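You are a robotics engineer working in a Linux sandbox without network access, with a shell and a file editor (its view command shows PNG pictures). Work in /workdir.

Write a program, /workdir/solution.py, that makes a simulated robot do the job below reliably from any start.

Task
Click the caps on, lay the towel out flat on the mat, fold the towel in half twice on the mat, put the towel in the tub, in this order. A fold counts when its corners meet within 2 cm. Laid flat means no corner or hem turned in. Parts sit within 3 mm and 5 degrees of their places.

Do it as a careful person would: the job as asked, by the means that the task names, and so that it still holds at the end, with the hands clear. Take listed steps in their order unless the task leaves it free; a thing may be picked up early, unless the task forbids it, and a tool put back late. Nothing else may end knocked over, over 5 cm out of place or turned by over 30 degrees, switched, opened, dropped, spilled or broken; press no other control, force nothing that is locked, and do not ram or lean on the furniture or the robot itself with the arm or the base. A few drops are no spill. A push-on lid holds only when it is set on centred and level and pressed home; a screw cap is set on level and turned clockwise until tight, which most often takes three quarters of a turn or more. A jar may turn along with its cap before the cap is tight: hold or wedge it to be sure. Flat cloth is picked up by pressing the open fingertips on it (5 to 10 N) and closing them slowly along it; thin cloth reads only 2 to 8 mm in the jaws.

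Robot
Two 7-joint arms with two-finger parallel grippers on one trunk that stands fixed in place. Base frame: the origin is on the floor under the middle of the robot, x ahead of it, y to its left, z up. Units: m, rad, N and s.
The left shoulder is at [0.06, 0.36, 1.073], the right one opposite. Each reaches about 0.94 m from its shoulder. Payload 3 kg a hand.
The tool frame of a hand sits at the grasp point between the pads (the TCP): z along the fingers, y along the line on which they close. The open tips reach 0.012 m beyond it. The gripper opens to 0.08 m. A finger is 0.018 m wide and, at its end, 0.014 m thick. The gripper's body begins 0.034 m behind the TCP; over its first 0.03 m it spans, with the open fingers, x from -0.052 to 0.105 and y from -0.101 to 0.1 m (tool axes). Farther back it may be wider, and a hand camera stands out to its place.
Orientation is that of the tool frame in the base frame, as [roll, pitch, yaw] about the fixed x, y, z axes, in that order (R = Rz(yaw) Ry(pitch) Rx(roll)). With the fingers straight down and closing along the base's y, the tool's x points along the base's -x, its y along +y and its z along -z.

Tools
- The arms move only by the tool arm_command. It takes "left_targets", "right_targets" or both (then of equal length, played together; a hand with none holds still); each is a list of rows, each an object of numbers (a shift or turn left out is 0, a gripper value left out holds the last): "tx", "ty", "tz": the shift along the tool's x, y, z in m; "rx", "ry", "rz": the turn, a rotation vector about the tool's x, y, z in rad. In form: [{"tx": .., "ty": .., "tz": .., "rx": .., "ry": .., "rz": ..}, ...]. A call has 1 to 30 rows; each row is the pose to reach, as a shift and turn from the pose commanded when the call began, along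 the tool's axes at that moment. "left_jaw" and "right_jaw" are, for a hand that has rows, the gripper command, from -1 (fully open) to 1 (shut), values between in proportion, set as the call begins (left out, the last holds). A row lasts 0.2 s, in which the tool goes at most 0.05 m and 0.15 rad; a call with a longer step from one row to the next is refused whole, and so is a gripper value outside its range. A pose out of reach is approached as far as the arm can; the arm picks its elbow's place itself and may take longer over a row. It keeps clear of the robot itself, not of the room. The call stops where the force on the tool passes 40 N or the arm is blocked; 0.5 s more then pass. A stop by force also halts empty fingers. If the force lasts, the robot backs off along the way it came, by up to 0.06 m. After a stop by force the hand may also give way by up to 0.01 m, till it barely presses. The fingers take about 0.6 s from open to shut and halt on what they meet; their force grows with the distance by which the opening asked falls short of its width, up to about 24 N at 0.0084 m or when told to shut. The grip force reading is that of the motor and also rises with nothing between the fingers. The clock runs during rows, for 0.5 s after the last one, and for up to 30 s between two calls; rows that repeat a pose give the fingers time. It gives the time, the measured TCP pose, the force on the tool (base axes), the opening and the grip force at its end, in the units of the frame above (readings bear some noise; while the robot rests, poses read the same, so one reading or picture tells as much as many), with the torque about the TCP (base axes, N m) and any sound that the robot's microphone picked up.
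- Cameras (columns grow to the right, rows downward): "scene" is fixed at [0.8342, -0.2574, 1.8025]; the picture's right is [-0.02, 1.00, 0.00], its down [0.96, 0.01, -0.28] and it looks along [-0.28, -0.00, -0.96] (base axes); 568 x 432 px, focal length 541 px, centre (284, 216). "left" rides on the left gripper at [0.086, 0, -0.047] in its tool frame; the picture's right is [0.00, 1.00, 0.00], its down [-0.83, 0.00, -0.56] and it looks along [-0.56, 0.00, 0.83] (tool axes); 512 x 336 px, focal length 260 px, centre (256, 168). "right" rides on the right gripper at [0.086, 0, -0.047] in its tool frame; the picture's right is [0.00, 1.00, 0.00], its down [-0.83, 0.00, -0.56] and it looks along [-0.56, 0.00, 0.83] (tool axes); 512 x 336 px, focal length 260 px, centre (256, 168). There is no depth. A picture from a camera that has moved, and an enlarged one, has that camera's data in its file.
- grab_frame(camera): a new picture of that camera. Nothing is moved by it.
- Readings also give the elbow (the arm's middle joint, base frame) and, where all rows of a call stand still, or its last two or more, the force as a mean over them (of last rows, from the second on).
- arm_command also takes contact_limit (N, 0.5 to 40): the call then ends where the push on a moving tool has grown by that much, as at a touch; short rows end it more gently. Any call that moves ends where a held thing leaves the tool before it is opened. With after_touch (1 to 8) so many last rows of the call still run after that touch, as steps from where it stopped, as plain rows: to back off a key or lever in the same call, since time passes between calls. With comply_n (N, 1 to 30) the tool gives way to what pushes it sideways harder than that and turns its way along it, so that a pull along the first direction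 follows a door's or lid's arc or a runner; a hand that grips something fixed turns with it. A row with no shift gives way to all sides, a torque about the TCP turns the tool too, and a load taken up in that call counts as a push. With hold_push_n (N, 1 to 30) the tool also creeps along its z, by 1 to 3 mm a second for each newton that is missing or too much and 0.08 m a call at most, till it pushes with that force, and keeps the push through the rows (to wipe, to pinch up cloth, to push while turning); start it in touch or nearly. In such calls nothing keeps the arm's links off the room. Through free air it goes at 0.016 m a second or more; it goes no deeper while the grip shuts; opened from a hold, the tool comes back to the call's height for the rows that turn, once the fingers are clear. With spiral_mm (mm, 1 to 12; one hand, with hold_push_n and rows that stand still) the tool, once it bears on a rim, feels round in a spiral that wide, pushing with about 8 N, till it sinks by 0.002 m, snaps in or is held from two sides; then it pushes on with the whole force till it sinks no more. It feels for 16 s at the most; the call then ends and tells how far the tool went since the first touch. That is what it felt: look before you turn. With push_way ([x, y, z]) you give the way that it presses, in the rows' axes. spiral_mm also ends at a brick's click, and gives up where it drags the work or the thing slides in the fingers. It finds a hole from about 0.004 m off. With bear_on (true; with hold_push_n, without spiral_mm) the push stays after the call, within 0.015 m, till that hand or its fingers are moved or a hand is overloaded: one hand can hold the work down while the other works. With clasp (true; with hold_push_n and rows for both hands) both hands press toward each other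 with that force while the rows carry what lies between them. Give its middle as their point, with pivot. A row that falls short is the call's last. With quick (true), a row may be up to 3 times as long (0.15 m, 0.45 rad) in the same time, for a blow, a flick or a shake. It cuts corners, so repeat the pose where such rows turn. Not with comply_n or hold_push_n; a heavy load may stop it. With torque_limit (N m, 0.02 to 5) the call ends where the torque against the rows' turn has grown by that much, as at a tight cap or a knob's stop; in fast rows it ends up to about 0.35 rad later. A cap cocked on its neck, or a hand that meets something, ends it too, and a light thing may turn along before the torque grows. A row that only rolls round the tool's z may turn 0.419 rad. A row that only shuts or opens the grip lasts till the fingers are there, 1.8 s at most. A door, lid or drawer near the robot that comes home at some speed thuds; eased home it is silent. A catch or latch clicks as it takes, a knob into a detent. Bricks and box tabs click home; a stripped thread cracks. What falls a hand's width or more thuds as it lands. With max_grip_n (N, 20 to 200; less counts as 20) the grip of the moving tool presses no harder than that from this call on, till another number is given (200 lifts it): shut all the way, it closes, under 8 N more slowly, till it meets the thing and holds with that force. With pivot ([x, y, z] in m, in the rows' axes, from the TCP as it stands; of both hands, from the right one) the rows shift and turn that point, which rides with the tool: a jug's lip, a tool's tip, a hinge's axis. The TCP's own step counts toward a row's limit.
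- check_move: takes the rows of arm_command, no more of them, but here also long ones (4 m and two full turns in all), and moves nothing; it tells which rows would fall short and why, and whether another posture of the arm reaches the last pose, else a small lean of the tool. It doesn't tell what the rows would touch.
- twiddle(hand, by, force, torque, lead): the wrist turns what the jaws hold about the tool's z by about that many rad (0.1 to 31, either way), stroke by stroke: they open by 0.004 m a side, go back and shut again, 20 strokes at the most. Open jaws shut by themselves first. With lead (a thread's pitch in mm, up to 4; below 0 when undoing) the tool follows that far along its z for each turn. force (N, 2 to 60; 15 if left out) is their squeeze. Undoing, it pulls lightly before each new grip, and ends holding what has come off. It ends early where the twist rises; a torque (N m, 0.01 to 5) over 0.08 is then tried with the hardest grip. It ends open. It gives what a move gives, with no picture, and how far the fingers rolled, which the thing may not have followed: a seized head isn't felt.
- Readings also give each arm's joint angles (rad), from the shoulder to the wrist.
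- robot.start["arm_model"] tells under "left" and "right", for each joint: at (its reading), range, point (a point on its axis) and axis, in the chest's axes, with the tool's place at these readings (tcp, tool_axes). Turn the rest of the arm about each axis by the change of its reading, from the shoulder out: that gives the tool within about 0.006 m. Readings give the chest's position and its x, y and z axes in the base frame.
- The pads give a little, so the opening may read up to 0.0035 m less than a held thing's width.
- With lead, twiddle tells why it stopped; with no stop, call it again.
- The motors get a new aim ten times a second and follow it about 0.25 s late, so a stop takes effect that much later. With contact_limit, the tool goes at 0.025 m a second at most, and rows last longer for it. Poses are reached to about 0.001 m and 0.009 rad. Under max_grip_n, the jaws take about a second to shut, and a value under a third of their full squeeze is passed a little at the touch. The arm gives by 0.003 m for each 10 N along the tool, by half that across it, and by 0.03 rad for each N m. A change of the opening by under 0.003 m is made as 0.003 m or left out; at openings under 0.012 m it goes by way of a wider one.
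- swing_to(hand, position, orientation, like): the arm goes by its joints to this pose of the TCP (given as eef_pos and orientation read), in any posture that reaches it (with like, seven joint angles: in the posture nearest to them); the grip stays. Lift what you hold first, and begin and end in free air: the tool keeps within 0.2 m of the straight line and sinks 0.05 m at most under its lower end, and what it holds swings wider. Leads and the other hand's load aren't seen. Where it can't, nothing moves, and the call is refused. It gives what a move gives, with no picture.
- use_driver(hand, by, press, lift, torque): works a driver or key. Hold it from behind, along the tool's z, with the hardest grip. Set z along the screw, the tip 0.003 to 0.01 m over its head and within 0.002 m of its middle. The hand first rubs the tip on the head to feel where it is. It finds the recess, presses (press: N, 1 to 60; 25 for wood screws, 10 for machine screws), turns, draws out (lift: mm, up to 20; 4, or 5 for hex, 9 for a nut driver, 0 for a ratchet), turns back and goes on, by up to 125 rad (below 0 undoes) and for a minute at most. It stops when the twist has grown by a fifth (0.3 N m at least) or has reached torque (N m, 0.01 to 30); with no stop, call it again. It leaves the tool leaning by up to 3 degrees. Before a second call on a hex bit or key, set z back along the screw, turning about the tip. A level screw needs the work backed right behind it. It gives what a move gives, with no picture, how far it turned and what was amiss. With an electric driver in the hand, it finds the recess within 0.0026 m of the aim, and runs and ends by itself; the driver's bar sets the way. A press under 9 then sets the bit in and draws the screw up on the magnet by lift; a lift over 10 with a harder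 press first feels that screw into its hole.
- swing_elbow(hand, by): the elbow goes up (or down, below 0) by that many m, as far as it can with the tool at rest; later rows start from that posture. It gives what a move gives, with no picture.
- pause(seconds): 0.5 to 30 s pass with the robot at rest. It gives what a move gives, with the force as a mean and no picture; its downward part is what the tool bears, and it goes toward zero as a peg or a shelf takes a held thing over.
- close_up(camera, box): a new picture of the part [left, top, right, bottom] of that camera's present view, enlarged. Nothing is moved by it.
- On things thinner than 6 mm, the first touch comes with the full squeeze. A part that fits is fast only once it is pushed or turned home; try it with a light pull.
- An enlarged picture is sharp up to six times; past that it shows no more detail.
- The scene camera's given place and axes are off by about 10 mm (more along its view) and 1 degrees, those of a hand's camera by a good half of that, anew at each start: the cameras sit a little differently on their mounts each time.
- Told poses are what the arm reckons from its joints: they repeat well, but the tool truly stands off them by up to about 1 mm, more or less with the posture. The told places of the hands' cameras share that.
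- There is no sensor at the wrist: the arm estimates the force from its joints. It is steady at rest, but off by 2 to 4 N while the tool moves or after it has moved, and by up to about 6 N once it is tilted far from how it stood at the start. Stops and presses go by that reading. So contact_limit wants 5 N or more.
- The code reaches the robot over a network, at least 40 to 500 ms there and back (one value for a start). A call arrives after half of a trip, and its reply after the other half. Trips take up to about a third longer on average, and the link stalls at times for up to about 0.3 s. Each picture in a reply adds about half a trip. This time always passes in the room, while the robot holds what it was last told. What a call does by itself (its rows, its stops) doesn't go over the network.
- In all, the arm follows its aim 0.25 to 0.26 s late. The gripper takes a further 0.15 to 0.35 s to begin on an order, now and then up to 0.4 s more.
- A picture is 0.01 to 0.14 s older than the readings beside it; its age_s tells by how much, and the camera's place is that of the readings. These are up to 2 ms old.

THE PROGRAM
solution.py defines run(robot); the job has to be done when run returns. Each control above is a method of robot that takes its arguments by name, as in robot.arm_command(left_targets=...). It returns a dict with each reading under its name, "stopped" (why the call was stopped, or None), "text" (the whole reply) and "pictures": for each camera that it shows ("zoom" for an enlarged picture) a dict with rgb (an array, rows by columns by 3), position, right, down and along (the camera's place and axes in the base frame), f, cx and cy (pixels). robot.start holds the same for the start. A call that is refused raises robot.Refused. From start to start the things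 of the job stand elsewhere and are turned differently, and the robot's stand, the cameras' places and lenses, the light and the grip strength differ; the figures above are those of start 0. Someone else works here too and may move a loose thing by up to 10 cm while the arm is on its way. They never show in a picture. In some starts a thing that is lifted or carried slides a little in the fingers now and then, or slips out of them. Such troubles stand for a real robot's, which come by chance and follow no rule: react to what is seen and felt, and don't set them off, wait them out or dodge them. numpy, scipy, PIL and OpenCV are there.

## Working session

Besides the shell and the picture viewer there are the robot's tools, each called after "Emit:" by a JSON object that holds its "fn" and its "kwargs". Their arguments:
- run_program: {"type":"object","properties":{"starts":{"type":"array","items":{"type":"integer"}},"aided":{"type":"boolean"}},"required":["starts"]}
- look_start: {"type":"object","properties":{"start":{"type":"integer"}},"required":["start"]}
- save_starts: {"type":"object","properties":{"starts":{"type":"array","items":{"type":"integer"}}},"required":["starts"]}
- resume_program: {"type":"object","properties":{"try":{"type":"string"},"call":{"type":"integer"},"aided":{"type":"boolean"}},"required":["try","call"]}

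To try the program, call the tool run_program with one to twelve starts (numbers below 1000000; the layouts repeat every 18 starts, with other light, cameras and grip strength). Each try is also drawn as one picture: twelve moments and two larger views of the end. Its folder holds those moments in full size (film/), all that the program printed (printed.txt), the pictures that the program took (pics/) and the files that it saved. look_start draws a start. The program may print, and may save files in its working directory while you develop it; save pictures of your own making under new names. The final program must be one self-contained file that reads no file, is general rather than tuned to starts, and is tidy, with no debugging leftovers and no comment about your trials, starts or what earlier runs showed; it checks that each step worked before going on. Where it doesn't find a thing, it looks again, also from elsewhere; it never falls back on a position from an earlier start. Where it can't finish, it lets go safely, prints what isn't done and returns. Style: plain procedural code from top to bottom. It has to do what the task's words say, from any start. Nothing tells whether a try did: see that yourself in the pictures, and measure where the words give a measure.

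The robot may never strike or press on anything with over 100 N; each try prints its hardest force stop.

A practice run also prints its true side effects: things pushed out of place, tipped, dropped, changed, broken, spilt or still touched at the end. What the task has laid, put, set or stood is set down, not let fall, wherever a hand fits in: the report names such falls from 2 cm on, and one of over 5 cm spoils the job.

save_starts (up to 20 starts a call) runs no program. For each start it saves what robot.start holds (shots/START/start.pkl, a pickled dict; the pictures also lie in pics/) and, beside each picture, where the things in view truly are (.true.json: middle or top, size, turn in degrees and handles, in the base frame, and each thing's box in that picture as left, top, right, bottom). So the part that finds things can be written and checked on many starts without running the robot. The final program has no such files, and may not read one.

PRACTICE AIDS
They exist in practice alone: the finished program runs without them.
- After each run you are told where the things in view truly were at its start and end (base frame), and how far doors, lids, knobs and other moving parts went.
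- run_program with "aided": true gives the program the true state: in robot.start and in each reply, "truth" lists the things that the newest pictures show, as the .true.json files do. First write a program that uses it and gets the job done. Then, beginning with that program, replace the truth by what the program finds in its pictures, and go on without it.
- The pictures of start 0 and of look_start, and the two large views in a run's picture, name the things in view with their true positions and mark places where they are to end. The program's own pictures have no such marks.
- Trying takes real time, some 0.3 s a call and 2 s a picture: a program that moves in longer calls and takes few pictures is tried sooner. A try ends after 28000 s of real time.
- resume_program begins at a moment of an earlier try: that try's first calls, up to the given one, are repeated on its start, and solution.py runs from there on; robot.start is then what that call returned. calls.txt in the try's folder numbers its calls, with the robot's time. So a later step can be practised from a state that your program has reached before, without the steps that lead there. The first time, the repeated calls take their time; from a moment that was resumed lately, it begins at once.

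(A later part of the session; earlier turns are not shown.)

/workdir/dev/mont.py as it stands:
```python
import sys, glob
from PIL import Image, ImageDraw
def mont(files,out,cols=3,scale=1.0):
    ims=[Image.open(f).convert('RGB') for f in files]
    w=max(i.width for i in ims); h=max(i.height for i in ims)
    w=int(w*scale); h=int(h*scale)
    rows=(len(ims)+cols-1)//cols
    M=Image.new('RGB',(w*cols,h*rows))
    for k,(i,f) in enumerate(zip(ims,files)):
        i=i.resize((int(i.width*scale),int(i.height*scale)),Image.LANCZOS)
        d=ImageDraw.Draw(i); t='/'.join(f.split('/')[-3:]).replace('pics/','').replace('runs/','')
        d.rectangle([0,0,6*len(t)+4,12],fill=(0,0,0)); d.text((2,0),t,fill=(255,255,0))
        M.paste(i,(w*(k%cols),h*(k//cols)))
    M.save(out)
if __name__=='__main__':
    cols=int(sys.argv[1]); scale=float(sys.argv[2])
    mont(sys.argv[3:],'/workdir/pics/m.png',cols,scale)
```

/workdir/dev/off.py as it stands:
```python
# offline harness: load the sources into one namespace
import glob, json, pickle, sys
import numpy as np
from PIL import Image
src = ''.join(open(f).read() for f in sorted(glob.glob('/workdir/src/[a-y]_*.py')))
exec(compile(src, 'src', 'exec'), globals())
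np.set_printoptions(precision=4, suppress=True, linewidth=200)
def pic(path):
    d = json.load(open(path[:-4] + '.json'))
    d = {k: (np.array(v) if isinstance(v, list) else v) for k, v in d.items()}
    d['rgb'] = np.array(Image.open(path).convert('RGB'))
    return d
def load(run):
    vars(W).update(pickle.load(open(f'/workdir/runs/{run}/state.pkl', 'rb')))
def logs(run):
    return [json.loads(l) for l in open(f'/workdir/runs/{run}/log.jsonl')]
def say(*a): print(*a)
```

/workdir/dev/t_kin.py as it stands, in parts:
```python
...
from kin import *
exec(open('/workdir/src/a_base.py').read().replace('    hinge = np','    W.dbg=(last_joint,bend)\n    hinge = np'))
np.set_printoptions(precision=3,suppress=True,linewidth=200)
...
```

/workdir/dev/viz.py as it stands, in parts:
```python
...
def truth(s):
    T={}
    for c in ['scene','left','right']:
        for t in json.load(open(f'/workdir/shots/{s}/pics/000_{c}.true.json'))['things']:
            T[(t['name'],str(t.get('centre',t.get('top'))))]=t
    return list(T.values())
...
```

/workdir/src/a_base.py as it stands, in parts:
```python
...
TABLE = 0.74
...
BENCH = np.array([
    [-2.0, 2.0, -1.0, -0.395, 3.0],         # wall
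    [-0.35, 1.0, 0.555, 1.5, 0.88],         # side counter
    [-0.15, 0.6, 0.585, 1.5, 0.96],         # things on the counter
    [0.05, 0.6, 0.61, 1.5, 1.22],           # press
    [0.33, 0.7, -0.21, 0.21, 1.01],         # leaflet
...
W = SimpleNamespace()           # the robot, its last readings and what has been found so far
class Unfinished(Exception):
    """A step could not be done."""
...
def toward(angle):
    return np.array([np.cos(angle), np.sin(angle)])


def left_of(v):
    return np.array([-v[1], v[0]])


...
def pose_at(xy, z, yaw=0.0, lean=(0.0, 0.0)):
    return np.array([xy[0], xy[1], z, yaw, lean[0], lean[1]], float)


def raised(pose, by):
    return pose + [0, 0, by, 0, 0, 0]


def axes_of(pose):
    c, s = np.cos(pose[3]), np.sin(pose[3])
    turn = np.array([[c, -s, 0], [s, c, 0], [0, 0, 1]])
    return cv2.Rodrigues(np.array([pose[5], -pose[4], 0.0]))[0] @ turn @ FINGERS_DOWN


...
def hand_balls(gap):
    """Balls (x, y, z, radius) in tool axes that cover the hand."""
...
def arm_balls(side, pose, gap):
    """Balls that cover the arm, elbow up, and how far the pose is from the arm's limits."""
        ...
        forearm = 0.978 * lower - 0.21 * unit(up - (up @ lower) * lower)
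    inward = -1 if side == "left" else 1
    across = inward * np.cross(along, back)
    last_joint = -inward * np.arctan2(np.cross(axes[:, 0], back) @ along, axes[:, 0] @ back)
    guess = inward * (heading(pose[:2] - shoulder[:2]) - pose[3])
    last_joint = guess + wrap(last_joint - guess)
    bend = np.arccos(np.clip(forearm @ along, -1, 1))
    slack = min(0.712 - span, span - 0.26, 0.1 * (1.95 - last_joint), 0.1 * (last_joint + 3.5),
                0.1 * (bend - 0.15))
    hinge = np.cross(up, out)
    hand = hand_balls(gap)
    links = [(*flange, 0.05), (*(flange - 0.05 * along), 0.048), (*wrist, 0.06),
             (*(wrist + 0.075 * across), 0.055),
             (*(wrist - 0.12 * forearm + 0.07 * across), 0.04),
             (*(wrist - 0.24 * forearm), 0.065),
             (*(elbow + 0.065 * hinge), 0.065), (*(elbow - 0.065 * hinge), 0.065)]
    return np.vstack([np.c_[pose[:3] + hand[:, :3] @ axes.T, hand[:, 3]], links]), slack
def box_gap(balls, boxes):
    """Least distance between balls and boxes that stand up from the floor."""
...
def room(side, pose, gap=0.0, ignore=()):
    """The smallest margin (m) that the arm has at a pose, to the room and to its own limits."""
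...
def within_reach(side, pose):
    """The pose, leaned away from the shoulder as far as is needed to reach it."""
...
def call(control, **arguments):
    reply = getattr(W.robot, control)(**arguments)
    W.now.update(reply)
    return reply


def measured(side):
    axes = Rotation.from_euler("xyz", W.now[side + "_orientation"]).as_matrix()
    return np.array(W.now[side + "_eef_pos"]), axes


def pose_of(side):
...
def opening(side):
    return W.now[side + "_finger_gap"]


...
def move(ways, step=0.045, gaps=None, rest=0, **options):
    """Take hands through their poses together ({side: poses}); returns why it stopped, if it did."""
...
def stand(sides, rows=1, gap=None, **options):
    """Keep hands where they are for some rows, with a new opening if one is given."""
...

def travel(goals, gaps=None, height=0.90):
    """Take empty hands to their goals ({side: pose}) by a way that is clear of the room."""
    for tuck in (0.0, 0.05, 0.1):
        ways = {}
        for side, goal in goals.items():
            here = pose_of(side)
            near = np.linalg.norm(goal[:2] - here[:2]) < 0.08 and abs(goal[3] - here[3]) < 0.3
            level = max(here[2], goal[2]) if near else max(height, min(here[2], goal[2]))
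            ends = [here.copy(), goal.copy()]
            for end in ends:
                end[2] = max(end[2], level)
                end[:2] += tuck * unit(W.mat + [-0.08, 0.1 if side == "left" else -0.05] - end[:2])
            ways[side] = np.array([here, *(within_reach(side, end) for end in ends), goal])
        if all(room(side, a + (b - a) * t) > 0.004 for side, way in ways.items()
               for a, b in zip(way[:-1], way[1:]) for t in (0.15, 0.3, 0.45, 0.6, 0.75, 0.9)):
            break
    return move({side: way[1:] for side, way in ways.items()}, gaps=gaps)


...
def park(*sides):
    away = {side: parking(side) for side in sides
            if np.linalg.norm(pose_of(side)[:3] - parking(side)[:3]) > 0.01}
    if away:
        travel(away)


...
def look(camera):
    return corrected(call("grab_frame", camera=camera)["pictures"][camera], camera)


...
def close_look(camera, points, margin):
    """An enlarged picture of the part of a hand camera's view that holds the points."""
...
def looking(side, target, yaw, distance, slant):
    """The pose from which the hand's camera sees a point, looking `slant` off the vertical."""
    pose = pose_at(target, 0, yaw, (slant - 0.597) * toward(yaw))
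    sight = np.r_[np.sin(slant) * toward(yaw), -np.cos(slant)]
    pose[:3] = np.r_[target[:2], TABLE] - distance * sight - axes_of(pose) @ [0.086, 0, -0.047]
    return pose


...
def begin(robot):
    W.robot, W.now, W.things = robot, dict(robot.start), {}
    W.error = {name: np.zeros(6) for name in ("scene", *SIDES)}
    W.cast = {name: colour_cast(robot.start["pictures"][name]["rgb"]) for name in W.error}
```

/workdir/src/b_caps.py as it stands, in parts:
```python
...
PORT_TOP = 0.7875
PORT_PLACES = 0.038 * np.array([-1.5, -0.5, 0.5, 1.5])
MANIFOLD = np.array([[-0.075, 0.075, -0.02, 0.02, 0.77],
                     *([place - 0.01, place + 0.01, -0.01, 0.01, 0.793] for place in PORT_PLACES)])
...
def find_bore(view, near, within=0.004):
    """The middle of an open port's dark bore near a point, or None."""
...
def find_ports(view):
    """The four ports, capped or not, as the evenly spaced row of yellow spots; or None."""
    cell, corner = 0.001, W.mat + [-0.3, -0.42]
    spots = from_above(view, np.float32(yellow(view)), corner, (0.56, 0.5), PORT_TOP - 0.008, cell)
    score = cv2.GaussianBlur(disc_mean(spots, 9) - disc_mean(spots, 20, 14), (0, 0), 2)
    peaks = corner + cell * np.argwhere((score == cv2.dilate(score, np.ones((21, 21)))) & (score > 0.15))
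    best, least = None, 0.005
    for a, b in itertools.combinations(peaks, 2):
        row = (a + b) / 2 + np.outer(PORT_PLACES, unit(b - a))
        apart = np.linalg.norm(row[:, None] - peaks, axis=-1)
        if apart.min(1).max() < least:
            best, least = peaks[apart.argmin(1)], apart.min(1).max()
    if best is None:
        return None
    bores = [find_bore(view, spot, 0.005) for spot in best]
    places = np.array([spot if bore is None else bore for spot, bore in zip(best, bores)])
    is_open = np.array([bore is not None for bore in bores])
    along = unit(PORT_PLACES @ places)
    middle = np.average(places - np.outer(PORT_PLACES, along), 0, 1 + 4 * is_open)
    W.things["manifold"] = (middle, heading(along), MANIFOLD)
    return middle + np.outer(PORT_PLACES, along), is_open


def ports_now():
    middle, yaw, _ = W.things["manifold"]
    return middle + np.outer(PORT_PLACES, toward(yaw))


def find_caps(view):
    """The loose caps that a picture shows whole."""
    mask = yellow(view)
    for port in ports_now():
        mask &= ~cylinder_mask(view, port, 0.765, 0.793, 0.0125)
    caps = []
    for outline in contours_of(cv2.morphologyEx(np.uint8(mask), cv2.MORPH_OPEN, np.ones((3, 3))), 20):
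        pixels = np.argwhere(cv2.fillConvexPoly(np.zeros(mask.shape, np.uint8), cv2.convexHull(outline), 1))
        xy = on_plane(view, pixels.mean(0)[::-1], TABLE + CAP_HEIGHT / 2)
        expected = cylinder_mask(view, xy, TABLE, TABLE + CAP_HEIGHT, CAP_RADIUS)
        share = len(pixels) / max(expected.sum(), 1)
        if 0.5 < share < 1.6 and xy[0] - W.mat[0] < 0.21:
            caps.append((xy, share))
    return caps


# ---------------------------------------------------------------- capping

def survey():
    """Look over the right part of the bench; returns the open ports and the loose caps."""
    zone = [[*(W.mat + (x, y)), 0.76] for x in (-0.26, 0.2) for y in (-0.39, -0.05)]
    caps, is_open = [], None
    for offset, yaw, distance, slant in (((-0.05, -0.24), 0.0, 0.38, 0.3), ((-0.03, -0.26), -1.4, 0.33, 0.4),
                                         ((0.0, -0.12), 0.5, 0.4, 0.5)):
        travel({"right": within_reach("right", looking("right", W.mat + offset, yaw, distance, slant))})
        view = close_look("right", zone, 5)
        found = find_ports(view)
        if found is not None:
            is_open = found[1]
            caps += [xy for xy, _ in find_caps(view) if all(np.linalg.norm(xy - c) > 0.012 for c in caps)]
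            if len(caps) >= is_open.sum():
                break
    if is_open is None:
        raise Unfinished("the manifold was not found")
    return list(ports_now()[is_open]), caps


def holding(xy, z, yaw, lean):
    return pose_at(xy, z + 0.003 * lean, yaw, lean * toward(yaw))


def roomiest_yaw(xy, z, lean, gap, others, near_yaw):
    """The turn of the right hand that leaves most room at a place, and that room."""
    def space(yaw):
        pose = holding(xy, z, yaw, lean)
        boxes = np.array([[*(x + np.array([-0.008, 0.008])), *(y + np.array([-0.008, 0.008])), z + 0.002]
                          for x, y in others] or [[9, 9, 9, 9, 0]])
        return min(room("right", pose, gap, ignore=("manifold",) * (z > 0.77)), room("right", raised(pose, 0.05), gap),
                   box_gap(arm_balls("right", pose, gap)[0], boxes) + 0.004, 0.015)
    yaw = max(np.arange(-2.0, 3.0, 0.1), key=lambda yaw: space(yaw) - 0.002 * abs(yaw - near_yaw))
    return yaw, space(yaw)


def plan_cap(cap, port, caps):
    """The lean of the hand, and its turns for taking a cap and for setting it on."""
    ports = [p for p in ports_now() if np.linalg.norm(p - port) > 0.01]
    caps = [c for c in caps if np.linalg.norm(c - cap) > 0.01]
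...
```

```bash
cd /workdir; ls runs/009_start10/pics; python3 dev/mont.py 3 0.8 runs/009_start10/pics/0{03,05,09,13,20,24}_zoom.png runs/009_start1/pics/0{05,09,13,42,46}_zoom.png runs/009_start15/pics/042_zoom.png 2>&1 | tail -1; python3 - <<'E'
exec(open('/workdir/dev/off.py').read())
for s in (1,13,15):
    print(s)
    for d in logs(f'009_start{s}'):
        r=d['r']
        if 'right_elbow' in r: print(d['n'],np.array(r['right_eef_pos']),'elbow',np.array(r['right_elbow']),np.round(r['right_joint angles'],2),(r.get('stopped') or '')[:60]) if (d['n']<8 or d['n']>40) else None
E
```

```text
000_left.json
000_left.png
000_right.json
000_right.png
000_scene.json
000_scene.png
003_zoom.json
003_zoom.png
006_zoom.json
006_zoom.png
011_zoom.json
011_zoom.png
017_zoom.json
017_zoom.png
020_zoom.json
020_zoom.png
025_zoom.json
025_zoom.png
031_zoom.json
031_zoom.png
034_zoom.json
034_zoom.png
FileNotFoundError: [Errno 2] No such file or directory: 'runs/009_start10/pics/005_zoom.png'
1
0 [ 0.547  -0.4205  1.0252] elbow [ 0.106  -0.3649  1.3958] [-0.14 -0.11  0.02  2.33  0.    0.93 -0.13] 
1 [ 0.5473 -0.4205  1.025 ] elbow [ 0.106  -0.3649  1.3958] [-0.14 -0.11  0.02  2.33  0.    0.93 -0.13] 
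2 [ 0.4455 -0.3955  1.0329] elbow [ 0.0561 -0.3562  1.4001] [-0.12 -0.27  0.04  2.42 -0.01  1.27 -0.08] 
4 [ 0.3595 -0.4481  0.8116] elbow [ 0.1539 -0.3699  1.3859] [ 0.22  0.04 -0.37  2.91  1.09  0.21 -2.12] 
6 [ 0.3614 -0.4487  0.7558] elbow [ 0.2369 -0.3521  1.347 ] [ 0.17  0.32 -0.27  2.74  1.67  0.24 -2.64] 
7 [ 0.3613 -0.4486  0.7558] elbow [ 0.2369 -0.3521  1.347 ] [ 0.17  0.32 -0.27  2.74  1.66  0.24 -2.63] 
41 [ 0.6028 -0.3564  0.8253] elbow [ 0.253  -0.2299  1.302 ] [ 0.86  0.6  -0.81  2.2   0.75  0.65  0.5 ] 
43 [ 0.6021 -0.3527  0.8043] elbow [ 0.263 -0.226  1.291] [ 0.82  0.64 -0.76  2.18  0.79  0.62  0.48] 
44 [ 0.6031 -0.3524  0.7904] elbow [ 0.2699 -0.2211  1.2811] [ 0.81  0.68 -0.74  2.17  0.84  0.61  0.44] 
45 [ 0.603  -0.3524  0.7904] elbow [ 0.2699 -0.2211  1.2811] [ 0.81  0.68 -0.74  2.17  0.84  0.61  0.45] 
46 [ 0.6027 -0.3524  0.8231] elbow [ 0.253  -0.2272  1.3011] [ 0.86  0.6  -0.81  2.2   0.76  0.65  0.5 ] 
48 [ 0.5095 -0.3767  0.9784] elbow [ 0.1191 -0.429   1.387 ] [ 1.23 -0.23 -1.25  2.37 -0.25  1.04  0.56] stopped in row 9 (right hand): the arm was blocked (forearm 
13
0 [ 0.4978 -0.4224  1.0745] elbow [ 0.0399 -0.3589  1.3989] [-0.12 -0.32 -0.02  2.4  -0.    1.06 -0.14] 
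1 [ 0.4979 -0.4224  1.0746] elbow [ 0.0399 -0.3589  1.3989] [-0.12 -0.32 -0.02  2.4  -0.    1.06 -0.14] 
2 [ 0.4471 -0.3954  1.0324] elbow [ 0.0601 -0.3579  1.4   ] [-0.1  -0.26  0.02  2.41 -0.02  1.28 -0.07] 
4 [ 0.3269 -0.4481  0.8135] elbow [ 0.132  -0.3801  1.391 ] [ 0.57 -0.04 -0.74  3.    1.15  0.16 -2.21] stopped in row 13 (right hand): the force on the tool passed
6 [ 0.3215 -0.4512  0.7865] elbow [ 0.187  -0.3369  1.3731] [ 0.6   0.18 -0.69  2.9   1.56  0.24 -2.51] stopped in row 4 (right hand): the force on the tool passed 
7 [ 0.3213 -0.4509  0.7867] elbow [ 0.186  -0.337   1.3729] [ 0.6   0.17 -0.69  2.9   1.58  0.24 -2.53] 
41 [ 0.6337 -0.3129  0.8259] elbow [ 0.2589 -0.2541  1.3089] [ 0.68  0.53 -0.55  2.19  0.84  0.41 -0.94] 
43 [ 0.6337 -0.3085  0.806 ] elbow [ 0.269  -0.25    1.2979] [ 0.65  0.58 -0.5   2.17  0.89  0.37 -0.98] 
44 [ 0.6323 -0.3078  0.791 ] elbow [ 0.2781 -0.249   1.2899] [ 0.62  0.61 -0.46  2.16  0.95  0.36 -1.02] 
45 [ 0.6322 -0.3079  0.7912] elbow [ 0.277  -0.2491  1.29  ] [ 0.62  0.61 -0.46  2.16  0.95  0.36 -1.02] 
46 [ 0.6312 -0.3073  0.8234] elbow [ 0.2589 -0.2539  1.309 ] [ 0.68  0.53 -0.53  2.2   0.86  0.4  -0.95] 
48 [ 0.4932 -0.372   0.998 ] elbow [ 0.092  -0.4171  1.393 ] [ 0.84 -0.24 -0.85  2.41 -0.19  1.06  0.02] stopped in row 8 (right hand): the arm was blocked (forearm 
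50 [ 0.5019 -0.3624  0.9813] elbow [ 0.0869 -0.408   1.3948] [ 0.67 -0.22 -0.73  2.51  0.06  0.84  1.32] 
15
0 [ 0.4319 -0.514   1.006 ] elbow [ 0.0321 -0.345   1.3981] [-0.42 -0.35  0.03  2.62  0.01  0.87 -0.4 ] 
1 [ 0.4316 -0.5136  1.0061] elbow [ 0.0321 -0.345   1.3981] [-0.42 -0.35  0.03  2.63  0.01  0.87 -0.4 ] 
2 [ 0.4466 -0.5952  1.0325] elbow [ 0.1071 -0.3861  1.3949] [-0.48 -0.09 -0.01  2.24 -0.14  1.26 -0.44] 
4 [ 0.3589 -0.7048  0.8115] elbow [ 0.17   -0.4832  1.3549] [-0.79  0.27 -0.1   2.55 -0.62  0.26  1.62] stopped in row 20 (right hand): the force on the tool passed
6 [ 0.3592 -0.7054  0.7975] elbow [ 0.182  -0.4899  1.347 ] [-0.75  0.32 -0.14  2.54 -0.67  0.22  1.67] stopped in row 3 (right hand): the force on the tool passed 
7 [ 0.3593 -0.7053  0.7974] elbow [ 0.181  -0.4898  1.347 ] [-0.76  0.32 -0.14  2.54 -0.67  0.22  1.67] 
41 [ 0.557  -0.713   0.8236] elbow [ 0.2711 -0.455   1.303 ] [-0.33  0.54 -0.27  2.09 -0.44  0.39  1.45] 
43 [ 0.563  -0.7069  0.8064] elbow [ 0.2821 -0.4539  1.293 ] [-0.3   0.58 -0.28  2.08 -0.46  0.35  1.49] 
44 [ 0.5624 -0.7083  0.7937] elbow [ 0.2888 -0.4581  1.2842] [-0.31  0.62 -0.28  2.07 -0.45  0.33  1.48] 
45 [ 0.5623 -0.7082  0.7936] elbow [ 0.289  -0.4571  1.2848] [-0.31  0.62 -0.28  2.07 -0.45  0.33  1.48] 
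46 [ 0.5615 -0.709   0.8236] elbow [ 0.2729 -0.4529  1.3021] [-0.31  0.54 -0.28  2.09 -0.43  0.39  1.44] 
48 [ 0.4474 -0.5936  1.0334] elbow [ 0.106  -0.3881  1.3948] [-0.38 -0.09 -0.11  2.24 -0.15  1.26 -0.41] 
```

View /workdir/pics/m.png

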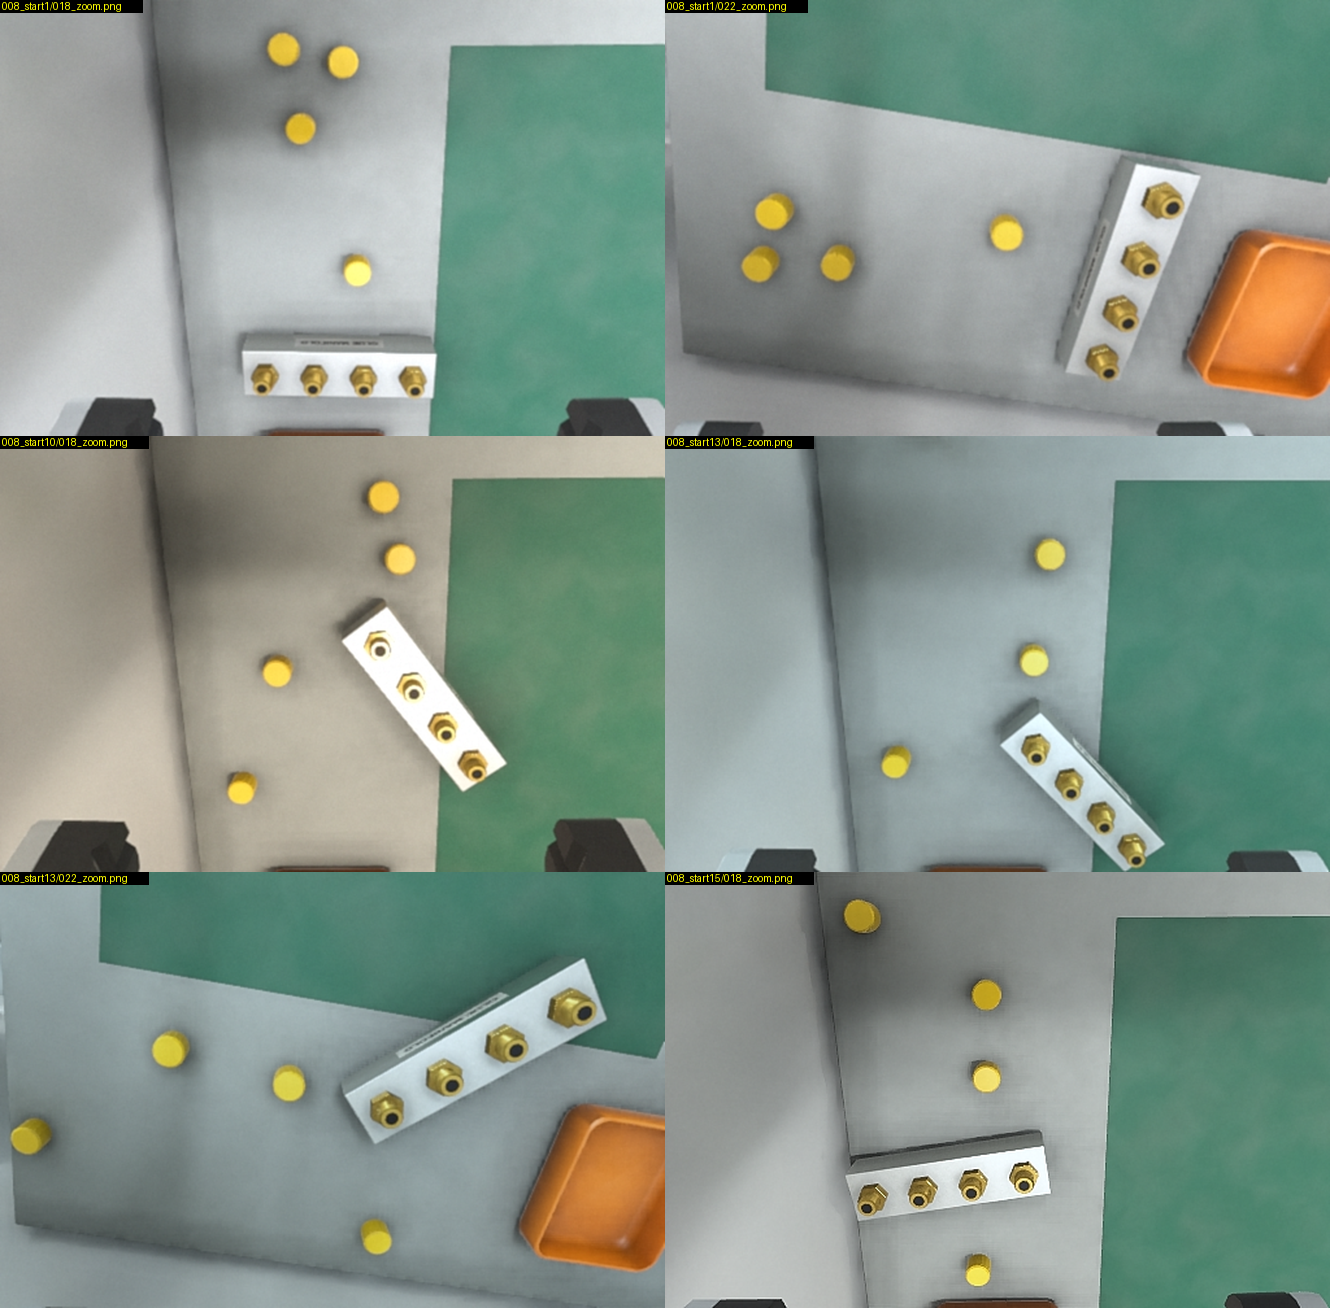

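```bash
cd /workdir; grep -o '"heard[^,]*' runs/009_start1/log.jsonl | head -2; python3 dev/mont.py 4 0.62 runs/009_start10/pics/0{03,06,11,17,25,31,34}_zoom.png $(ls runs/009_start1/pics/*zoom.png | sed -n '2,4p') $(ls runs/009_start15/pics/*zoom.png | sed -n '12,13p')
```

```text
"heard": "snap"
"heard": "snap"
```

View /workdir/pics/m.png

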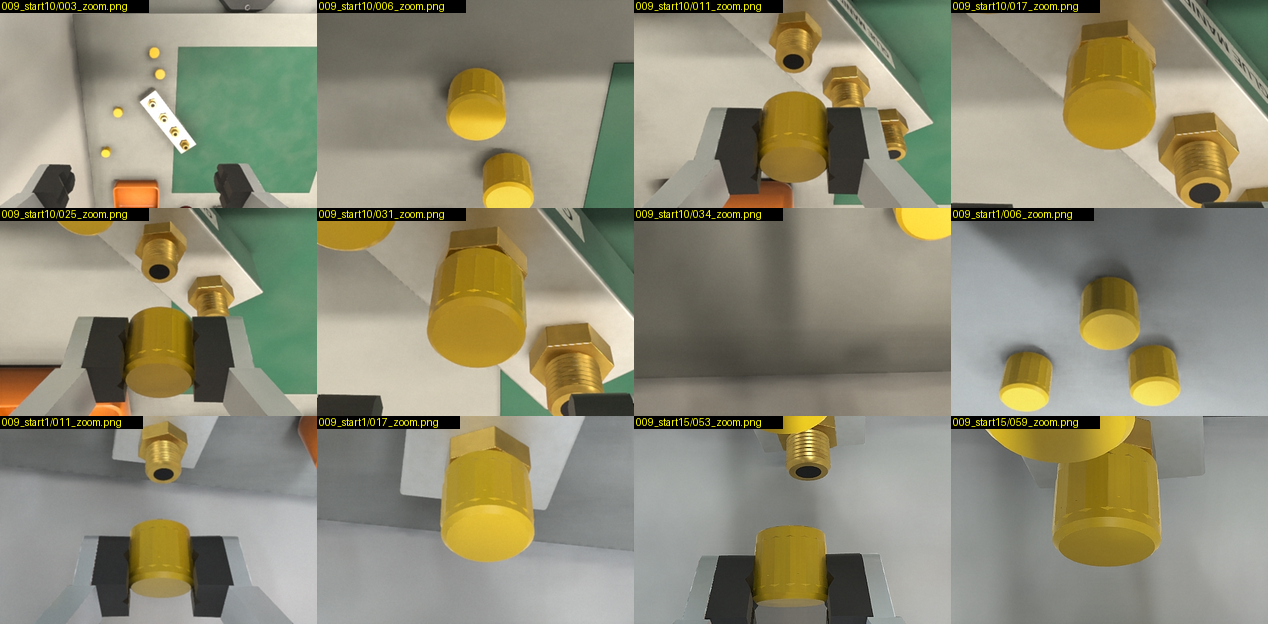

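```bash
cd /workdir; python3 - <<'E'
s=open('/workdir/src/a_base.py').read()
s=s.replace("0.1 * (bend - 0.15))","0.04 * (bend - 0.45))")
s=s.replace('''def travel(goals, gaps=None, height=0.90):
    """Take empty hands to their goals ({side: pose}) by a way that is clear of the room."""
''','''def raise_elbow(side):
    """Swing an elbow that has drifted sideways back to the top, where the arm's model has it."""
    expected = arm_balls(side, pose_of(side), 0)[0][-2:, :3].mean(0)
    if np.linalg.norm(expected - W.now[side + "_elbow"]) > 0.035:
        call("swing_elbow", hand=side, by=0.2)


def travel(goals, gaps=None, height=0.90):
    """Take hands to their goals ({side: pose}) by a way that is clear of the room."""
    for side in goals:
        raise_elbow(side)
''')
s=s.replace('''    W.now.update(reply)
''','''    W.now.update(reply)
    W.snaps += "snap" in reply.get("heard", "")
''')
s=s.replace('''W.robot, W.now, W.things = robot, dict(robot.start), {}''','''W.robot, W.now, W.things, W.snaps = robot, dict(robot.start), {}, 0''')
open('/workdir/src/a_base.py','w').write(s)
s=open('/workdir/src/b_caps.py').read()
i=s.index('# ---------------------------------------------------------------- capping')
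s=s[:i]
s=s.replace('''PORT_PLACES = 0.038''','''CAP_HOLD = 0.755                # height of the TCP at a cap on the table
CAP_SEATED = 0.7905             # and with that cap home on its port
PORT_PLACES = 0.038''')
s=s.replace('''            caps.append((xy, share))''','''            caps.append(xy)''')
s+='''# ---------------------------------------------------------------- capping

def survey():
    """Look over the right part of the bench; returns the open ports and the loose caps."""
    zone = [[*(W.mat + (x, y)), 0.76] for x in (-0.26, 0.16) for y in (-0.39, -0.1)]
    caps, is_open = [], None
    for offset, yaw, distance, slant in (((-0.03, -0.24), 0.0, 0.34, 0.2), ((-0.03, -0.26), -1.4, 0.33, 0.4),
                                         ((0.0, -0.12), 0.3, 0.4, 0.4)):
        travel({"right": within_reach("right", looking("right", W.mat + offset, yaw, distance, slant))})
        view = close_look("right", zone, 5) if is_open is None and yaw <= 0 else look("right")
        if find_ports(view) is None:
            continue
        seen = find_ports(close_look("right", np.c_[ports_now(), [PORT_TOP] * 4], 20))
        is_open = is_open if seen is None else seen
        caps += [xy for xy in find_caps(view) if all(np.linalg.norm(xy - cap) > 0.012 for cap in caps)]
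        if is_open is not None and len(caps) + (opening("right") > 0.012 and W.loaded) == is_open.sum():
            break
    if is_open is None:
        raise Unfinished("the manifold was not found")
    return list(ports_now()[is_open]), caps


def holding(xy, z, yaw, lean):
    """The right hand at a cap, leaned about its closing line."""
    return pose_at(xy, z + 0.003 * abs(lean), yaw, lean * toward(yaw))


def roomiest_hold(xy, z, lean, others):
    """The room that the right hand has at a cap among others at its best turn, and that turn."""
    posts = np.array([[x - 0.008, x + 0.008, y - 0.008, y + 0.008, z + 0.002]
                      for x, y in [*others, (9, 9)] if np.hypot(x - xy[0], y - xy[1]) > 0.01])
    gap, ignore = (0.04, ()) if z < 0.77 else (0.03, ("manifold",))
    options = []
    for yaw in np.arange(-2.9, 3.0, 0.15):
        pose = holding(xy, z, yaw, lean)
        space = min(room("right", pose, gap, ignore), room("right", raised(pose, 0.05), gap),
                    box_gap(arm_balls("right", pose, gap)[0], posts) + 0.003, 0.012)
        options.append((space - 0.001 * abs(yaw) - 0.004 * abs(lean), yaw))
    return max(options)


def take_cap(cap, yaw, lean):
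    """Look at a cap from close by and grip it; tells whether it is in the fingers."""
    travel({"right": holding(cap, 0.81, yaw, lean)}, {"right": 0.04}, 0.84)
    seen = [xy for xy in find_caps(close_look("right", [[*cap, 0.75]], 70)) if np.linalg.norm(xy - cap) < 0.008]
    if not seen:
        return False
    hold = holding(seen[0], CAP_HOLD, yaw, lean)
    if not move({"right": [raised(hold, 0.03), hold]}, step=0.005, contact_limit=10):
        stand(["right"], gap=0.0, max_grip_n=200)
    W.loaded = 0.016 < opening("right") < 0.023
    move({"right": raised(hold, 0.06)}, step=0.02, gaps=None if W.loaded else {"right": 0.04})
    return W.loaded and opening("right") > 0.016


def let_go_of_cap():
    stand(["right"], gap=0.03)
    move({"right": raised(pose_of("right"), 0.05)})
    W.loaded = False


def set_cap_down(caps, lean):
    """Stand the cap that is in the fingers on a free place of the mat."""
    spots = [W.mat + (x, y) for x in (-0.04, -0.12, 0.04) for y in (-0.06, 0.02, 0.1)]
    spot = max(spots, key=lambda xy: min(0.15, *np.linalg.norm(np.array([*caps, *ports_now()]) - xy, axis=1)))
    yaw = roomiest_hold(spot, CAP_HOLD, lean, caps)[1]
    travel({"right": holding(spot, 0.78, yaw, lean)}, height=0.84)
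    move({"right": holding(spot, CAP_HOLD - 0.003, yaw, lean)}, step=0.002, contact_limit=5)
    let_go_of_cap()


def push_cap_on(port, yaw, lean):
    """Find the port's bore from close by, set the held cap on it and press until it snaps."""
    travel({"right": holding(port, 0.825, yaw, lean)}, height=0.83)
    bore = find_bore(close_look("right", [[*port, PORT_TOP]], 45), port, 0.008)
    if bore is None or opening("right") < 0.016:
        return
    seat, snaps = holding(bore, CAP_SEATED, yaw, lean), W.snaps
    down = [float(v) for v in -axes_of(seat)[2]]
    if move({"right": [raised(seat, 0.018), raised(seat, -0.006)]}, step=0.002, contact_limit=7):
        if pose_of("right")[2] > seat[2] + 0.005:
            stand(["right"], 10, hold_push_n=25, push_way=down, spiral_mm=4)
        if W.snaps == snaps and pose_of("right")[2] < seat[2] + 0.005:
            stand(["right"], 10, hold_push_n=28, push_way=down)
    if W.snaps > snaps:
        let_go_of_cap()
    else:
        move({"right": raised(seat, 0.04)}, step=0.01)


def press_caps_home():
    """Press on every cap with shut fingertips."""
    for port in ports_now():
        options = [(*roomiest_hold(port, 0.805, lean, ports_now()), lean) for lean in LEANS]
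        _, yaw, lean = max(options)
        travel({"right": holding(port, 0.82, yaw, lean)}, {"right": 0.0}, 0.83)
        if move({"right": holding(port, 0.798, yaw, lean)}, step=0.002, contact_limit=7):
            stand(["right"], 10, hold_push_n=28, push_way=[float(v) for v in -measured("right")[1][2]])
        move({"right": holding(port, 0.83, yaw, lean)})


def cap_the_ports():
    W.loaded, lean = False, 0.0
    park("left")
    for _ in range(16):
        ports, caps = survey()
        say('survey', np.array(ports), np.array(caps), W.snaps, W.loaded)
        if W.loaded and opening("right") > 0.012:
            set_cap_down(caps, lean)
            continue
        if not ports or not caps:
            break
        port = min(ports, key=lambda xy: xy[1])
        sets = {lean: roomiest_hold(port, CAP_SEATED, lean, ports_now()) for lean in LEANS}
        takes = [(*roomiest_hold(cap, CAP_HOLD, lean, caps), lean, cap) for cap in caps for lean in LEANS]
        space, yaw, lean, cap = max(takes, key=lambda take: min(take[0], sets[take[2]][0]) + 0.1 * take[0])
        direct = min(space, sets[lean][0]) > min(0.003, max(sets.values())[0] - 0.002)
        if not direct:
            space, yaw, lean, cap = max(takes, key=lambda take: take[0])
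        say('plan', direct, space, yaw, lean, cap, sets[lean])
        if take_cap(cap, yaw, lean):
            if direct:
                push_cap_on(port, sets[lean][1], lean)
            else:
                set_cap_down(caps, lean)
    if ports:
        raise Unfinished(f"{len(ports)} of the ports have no cap")
    if W.snaps < len(PORT_PLACES):
        press_caps_home()
'''
s=s.replace('''PORT_PLACES = 0.038''','''LEANS = (0.0, 0.2, -0.2, 0.35, -0.35, 0.5)
PORT_PLACES = 0.038''')
s=s.replace('''    """The four ports, capped or not, as the evenly spaced row of yellow spots; or None."""''','''    """Find the manifold as an evenly spaced row of four yellow spots; tells which ports are open."""''')
s=s.replace('''    return middle + np.outer(PORT_PLACES, along), is_open''','''    return is_open''')
open('/workdir/src/b_caps.py','w').write(s)
E
python3 - <<'E'
exec(open('/workdir/dev/off.py').read())
sys.path.insert(0,'/workdir/dev'); import viz, time
for s in range(18):
    T=viz.truth(s); W.things={}
    try:
        W.mat=np.array([t for t in T if t['name']=='mat'][0]['top'][:2])
        m=[t for t in T if t['name']=='glue manifold'][0]
    except IndexError: print(s,'missing'); continue
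    W.things['manifold']=(np.array(m['centre'][:2]),np.radians(m['yaw']),MANIFOLD)
    caps=[np.array(t['centre'][:2]) for t in T if t['name']=='yellow port cap']
    t0=time.time()
    f=lambda xy,z,o: ' '.join('%3d'%round(1000*roomiest_hold(xy,z,l,o)[0]) for l in LEANS)
    P=sorted(ports_now(),key=lambda p:p[1])
    print(s,W.mat,'ports',' | '.join(f(p,CAP_SEATED,P) for p in P[:1]),' CAPS ',' | '.join(f(c,CAP_HOLD,caps) for c in caps), round(time.time()-t0,1),
      [round(1000*room('right',within_reach('right',looking('right',W.mat+o,y,d,sl)))) for o,y,d,sl in (((-0.03, -0.24), 0.0, 0.34, 0.2), ((-0.03, -0.26), -1.4, 0.33, 0.4),((0.0, -0.12), 0.3, 0.4, 0.4))])
E
```

```text
0 [ 0.64  -0.255] ports  12   9  11   7  11   3  CAPS   11   9  11   4   9   0 |  -4 -11 -30 -15 -24 -23 |  -3   5   9   9  11   8 |  -2  -6   5 -15  10 -11 1.3 [49, 31, 41]
1 [ 0.54  -0.155] ports   9   9   0   5   6 -20  CAPS    0  -1   9  -1   4   3 |  -8   2   5  -1  10  -4 | -51  -1   1 -11   7 -14 | -15  -1   1   6   8   5 1.3 [45, 27, 40]
2 [ 0.54  -0.155] ports   1   9  11   9  10   7  CAPS  -103 -41 -29 -54 -17 -58 |  -4  -9  -4 -23  -4 -20 |   0  -8 -24 -35 -18 -53 |   6   9  11   8  11   0 1.4 [45, 27, 40]
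3 [ 0.54  -0.155] ports   7   8  -6   4   0 -24  CAPS    9  -3  11  -2   5  -8 |  -2   0   9   1  11   4 |  -3  -1   2   7  11   8 |  -3   5   8   3  11  -1 1.3 [45, 27, 40]
4 [ 0.49  -0.405] ports   3   7 -23   6 -16 -12  CAPS   -6   4   5   8  11   9 |   1   5  11   4  11   5 |  -1  -2 -27 -25 -21 -41 |  -1  -5 -27 -39 -21 -37 1.3 [43, 31, 38]
5 [ 0.54  -0.255] ports  11   6   5   6   5 -10  CAPS   -4   5   7   4   6   9 |  -2   0   6  -7   8  -3 |  -6  -1   2   7  10   9 | -27   1   3   8  10   6 1.4 [45, 29, 40]
6 [ 0.49  -0.405] ports   6   9  11  10  11   9  CAPS   -1   7   5   6   4   9 |  -2  -4  -8  -6  -4  -7 |  -2 -16 -28 -42 -22 -38 |  -3  -8 -20 -14 -14 -25 1.4 [43, 31, 38]
7 [ 0.64  -0.205] ports   2  10 -24   7 -17   8  CAPS   -3   6   9   9  11   8 |   3   9  11   9  11   7 |   8   0   0   3   2  -2 |   2   9  11   2  11  -1 1.4 [49, 30, 41]
8 [ 0.49  -0.305] ports   5   9  11   8  11   8  CAPS   -6 -10   1 -19   6 -15 |   7   8  11   2   9  -2 |  -2 -16 -26 -42 -20 -46 |   4   5 -22  -3 -16 -28 1.4 [43, 29, 40]
9 [ 0.59  -0.205] ports   0   6 -26  -6 -20 -34  CAPS  -11 -15 -37 -43 -31 -58 | -16  -1   1   7  10   9 |   4   4   9  -2   9  -4 |  -8   2   5   8  11   8 1.3 [46, 28, 40]
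10 [ 0.64  -0.305] ports   9  10  11   9  11   9  CAPS    2  10 -24   9 -18   4 |   1   4   1   2   1   5 |  -1   8  10   7  11   9 |   8  -2   1 -12   4 -15 1.3 [50, 32, 41]
11 [ 0.59  -0.205] ports  12   9  11   8  11   6  CAPS    0   0  -1   3   1  -1 |  -5  -7   3 -19   9 -18 |  11   7  10   4   9  -8 |  -3  -5  -8 -11  -6 -32 1.4 [46, 28, 40]
12 [ 0.64  -0.255] ports  11  10  11   9  10   2  CAPS  -14  -5 -40 -18 -34 -41 |  -1  -4  -7 -34  -1 -30 | -11  -2 -37   5 -31   2 |  -3   6   9   9  11   9 1.3 [49, 31, 41]
13 [ 0.54  -0.155] ports   5   7  11   9  11   7  CAPS  -63  -5  -5 -19   2 -22 |  -3   1   4   8  11   8 |  -1  -3 -27 -17 -21 -37 |  -2   5   2   3   2   6 1.3 [45, 27, 40]
14 [ 0.59  -0.205] ports  -1   0 -27 -31 -20 -50  CAPS    5   5  -1  -6   5 -30 |   9   9  11   8  11   3 |  -8  -2  -3  -4  -4  -6 |   6   9  11   8  11   8 1.4 [46, 28, 40]
15 [ 0.54  -0.355] ports -17  -8 -43   0 -37  -5  CAPS    7   1  10  -3   5  -4 |  -1   8  10   8  11   5 | -12 -13 -38 -41 -32 -53 |   2   1   3   6   4   4 1.3 [45, 31, 39]
16 [ 0.54  -0.155] ports  -9  -8   3 -21   8 -21  CAPS    1   5  11   8  11   7 |  -4   2   5  -5  10  -6 |   5   5  11  -5  10 -12 |  -2  -6   1  -6   6  -4 1.3 [45, 27, 40]
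17 [ 0.64  -0.155] ports   8  10 -16   6 -10  -5  CAPS    1   9  11   9  11   7 |  -4   4   7   8  11   7 |   4   9  11   9  11   9 |  -3  -9 -29 -31 -23 -50 1.3 [49, 29, 41]
```

```bash
cd /workdir; cat > dev/t1.py <<'E'
exec(open('/workdir/dev/off.py').read())
sys.path.insert(0,'/workdir/dev'); import viz, time
def parts(pose,gap,others,z):
    balls,slack=arm_balls('right',pose,gap); b=balls-[*W.mat,0,0]
    nh=len(hand_balls(gap))
    mid,yaw,boxes=W.things['manifold']
    local = (balls[:, :2] - mid) @ np.array([toward(yaw), left_of(toward(yaw))]).T
    posts = np.array([[x - 0.008, x + 0.008, y - 0.008, y + 0.008, z + 0.002] for x, y in [*others, (9, 9)] if np.hypot(x - pose[0], y - pose[1]) > 0.01])
    return dict(slack=slack+0.01, handwall=box_gap(b[:nh],BENCH[:1]), armwall=box_gap(b[nh:],BENCH[:1]), bench=box_gap(b,BENCH[1:]), man=box_gap(np.c_[local, balls[:, 2:]], boxes) if z<0.77 else 1, caps=box_gap(balls,posts)+0.003, table=(balls[:nh-6,2]-balls[:nh-6,3]).min()-TABLE)
for s in range(18):
    T=viz.truth(s); W.things={}
    W.mat=np.array([t for t in T if t['name']=='mat'][0]['top'][:2])
    m=[t for t in T if t['name']=='glue manifold'][0]
    W.things['manifold']=(np.array(m['centre'][:2]),np.radians(m['yaw']),MANIFOLD)
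    caps=[np.array(t['centre'][:2]) for t in T if t['name']=='yellow port cap']
    P=sorted(ports_now(),key=lambda p:p[1])
    for name,c,z,gap,o in [('cap',c,CAP_HOLD,0.036,caps) for c in caps]+[('port',P[0],CAP_SEATED,0.03,P)]:
        best=max(((min(parts(holding(c,z,y,l),gap,o,z).values())),y,l) for y in np.arange(-2.9,3,0.1) for l in (0,0.1,0.2,0.3,0.4,0.5,0.6,0.7,-0.1,-0.2,-0.3,-0.4))
        if best[0]<0.008:
            print(s,name,c,c-W.mat,np.round(best,3),{k:round(1000*v) for k,v in parts(holding(c,z,*best[1:]),gap,o,z).items()})
E
python3 dev/t1.py
```

```text
0 cap [ 0.585 -0.6  ] [-0.055 -0.345] [-0.003 -1.4    0.   ] {'slack': 9, 'handwall': -3, 'armwall': 0, 'bench': 92, 'man': -2, 'caps': 54, 'table': 49}
2 cap [ 0.345 -0.493] [-0.195 -0.338] [-0.011  0.9   -0.4  ] {'slack': 10, 'handwall': -11, 'armwall': -3, 'bench': 227, 'man': 76, 'caps': 57, 'table': 33}
2 cap [ 0.463 -0.461] [-0.077 -0.306] [ 0.002 -1.1   -0.1  ] {'slack': 2, 'handwall': 15, 'armwall': 18, 'bench': 114, 'man': 5, 'caps': 37, 'table': 47}
2 cap [ 0.516 -0.494] [-0.024 -0.339] [ 0.001 -1.5    0.   ] {'slack': 1, 'handwall': 3, 'armwall': 1, 'bench': 65, 'man': 1, 'caps': 28, 'table': 49}
4 cap [ 0.38  -0.747] [-0.11  -0.342] [ 0.002 -1.9    0.2  ] {'slack': 2, 'handwall': 6, 'armwall': 41, 'bench': 143, 'man': 14, 'caps': 22, 'table': 31}
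4 cap [ 0.321 -0.747] [-0.169 -0.342] [ 0.001 -1.6    0.   ] {'slack': 1, 'handwall': 1, 'armwall': 3, 'bench': 204, 'man': 72, 'caps': 21, 'table': 49}
6 cap [ 0.591 -0.726] [ 0.101 -0.321] [ 0.003 -2.1    0.   ] {'slack': 15, 'handwall': 4, 'armwall': 24, 'bench': 3, 'man': 6, 'caps': 41, 'table': 49}
6 cap [ 0.301 -0.748] [-0.189 -0.343] [-0.  -1.6  0. ] {'slack': 0, 'handwall': 0, 'armwall': 2, 'bench': 224, 'man': 64, 'caps': 83, 'table': 49}
6 cap [ 0.512 -0.74 ] [ 0.022 -0.335] [ 0.  -1.9  0. ] {'slack': 10, 'handwall': 5, 'armwall': 10, 'bench': 30, 'man': 0, 'caps': 37, 'table': 49}
7 cap [ 0.617 -0.435] [-0.023 -0.23 ] [0.008 0.    0.   ] {'slack': 8, 'handwall': 64, 'armwall': 77, 'bench': 110, 'man': 9, 'caps': 37, 'table': 49}
8 cap [ 0.414 -0.646] [-0.076 -0.341] [-0.  -1.3  0. ] {'slack': 0, 'handwall': 1, 'armwall': 4, 'bench': 112, 'man': 5, 'caps': 35, 'table': 49}
9 cap [ 0.47  -0.557] [-0.12  -0.352] [-0.006 -1.4    0.1  ] {'slack': -2, 'handwall': -5, 'armwall': -5, 'bench': 157, 'man': -6, 'caps': 41, 'table': 40}
9 port [ 0.5301 -0.5466] [-0.0599 -0.3416] [ 0.008 -1.8    0.2  ] {'slack': 8, 'handwall': 10, 'armwall': 23, 'bench': 107, 'man': 1000, 'caps': 10, 'table': 66}
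10 cap [ 0.513 -0.521] [-0.127 -0.216] [0.008 2.7   0.1  ] {'slack': 8, 'handwall': 75, 'armwall': 120, 'bench': 159, 'man': 10, 'caps': 17, 'table': 40}
11 cap [ 0.508 -0.468] [-0.082 -0.263] [ 0.006 -2.3   -0.4  ] {'slack': 6, 'handwall': 24, 'armwall': 9, 'bench': 143, 'man': 7, 'caps': 30, 'table': 33}
11 cap [ 0.582 -0.528] [-0.008 -0.323] [ 0.001 -2.    -0.1  ] {'slack': 7, 'handwall': 1, 'armwall': 1, 'bench': 55, 'man': 6, 'caps': 37, 'table': 47}
12 cap [ 0.513 -0.61 ] [-0.127 -0.355] [-0.002 -1.6    0.2  ] {'slack': 3, 'handwall': -2, 'armwall': 6, 'bench': 162, 'man': 68, 'caps': 20, 'table': 31}
12 cap [ 0.471 -0.577] [-0.169 -0.322] [ 0.005  0.9   -0.4  ] {'slack': 14, 'handwall': 5, 'armwall': 55, 'bench': 201, 'man': 112, 'caps': 12, 'table': 33}
13 cap [ 0.572 -0.497] [ 0.032 -0.342] [ 0.001 -1.6    0.   ] {'slack': 5, 'handwall': 1, 'armwall': 1, 'bench': 21, 'man': 7, 'caps': 79, 'table': 49}
14 cap [ 0.399 -0.492] [-0.191 -0.287] [0.001 0.1   0.4  ] {'slack': 1, 'handwall': 2, 'armwall': 3, 'bench': 298, 'man': 23, 'caps': 155, 'table': 11}
14 port [ 0.456 -0.547] [-0.134 -0.342] [ 0.003 -1.7    0.2  ] {'slack': 3, 'handwall': 10, 'armwall': 9, 'bench': 175, 'man': 1000, 'caps': 19, 'table': 66}
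15 cap [ 0.359 -0.708] [-0.181 -0.353] [-0.005 -1.6    0.1  ] {'slack': -3, 'handwall': -5, 'armwall': 13, 'bench': 216, 'man': 76, 'caps': 43, 'table': 40}
15 port [ 0.5569 -0.7134] [ 0.0169 -0.3584] [ 0.005 -1.7    0.4  ] {'slack': 11, 'handwall': 5, 'armwall': 42, 'bench': 50, 'man': 1000, 'caps': 8, 'table': 46}
17 cap [ 0.524 -0.499] [-0.116 -0.344] [-0.001 -1.6    0.   ] {'slack': 2, 'handwall': -1, 'armwall': -1, 'bench': 152, 'man': 7, 'caps': 35, 'table': 49}
```

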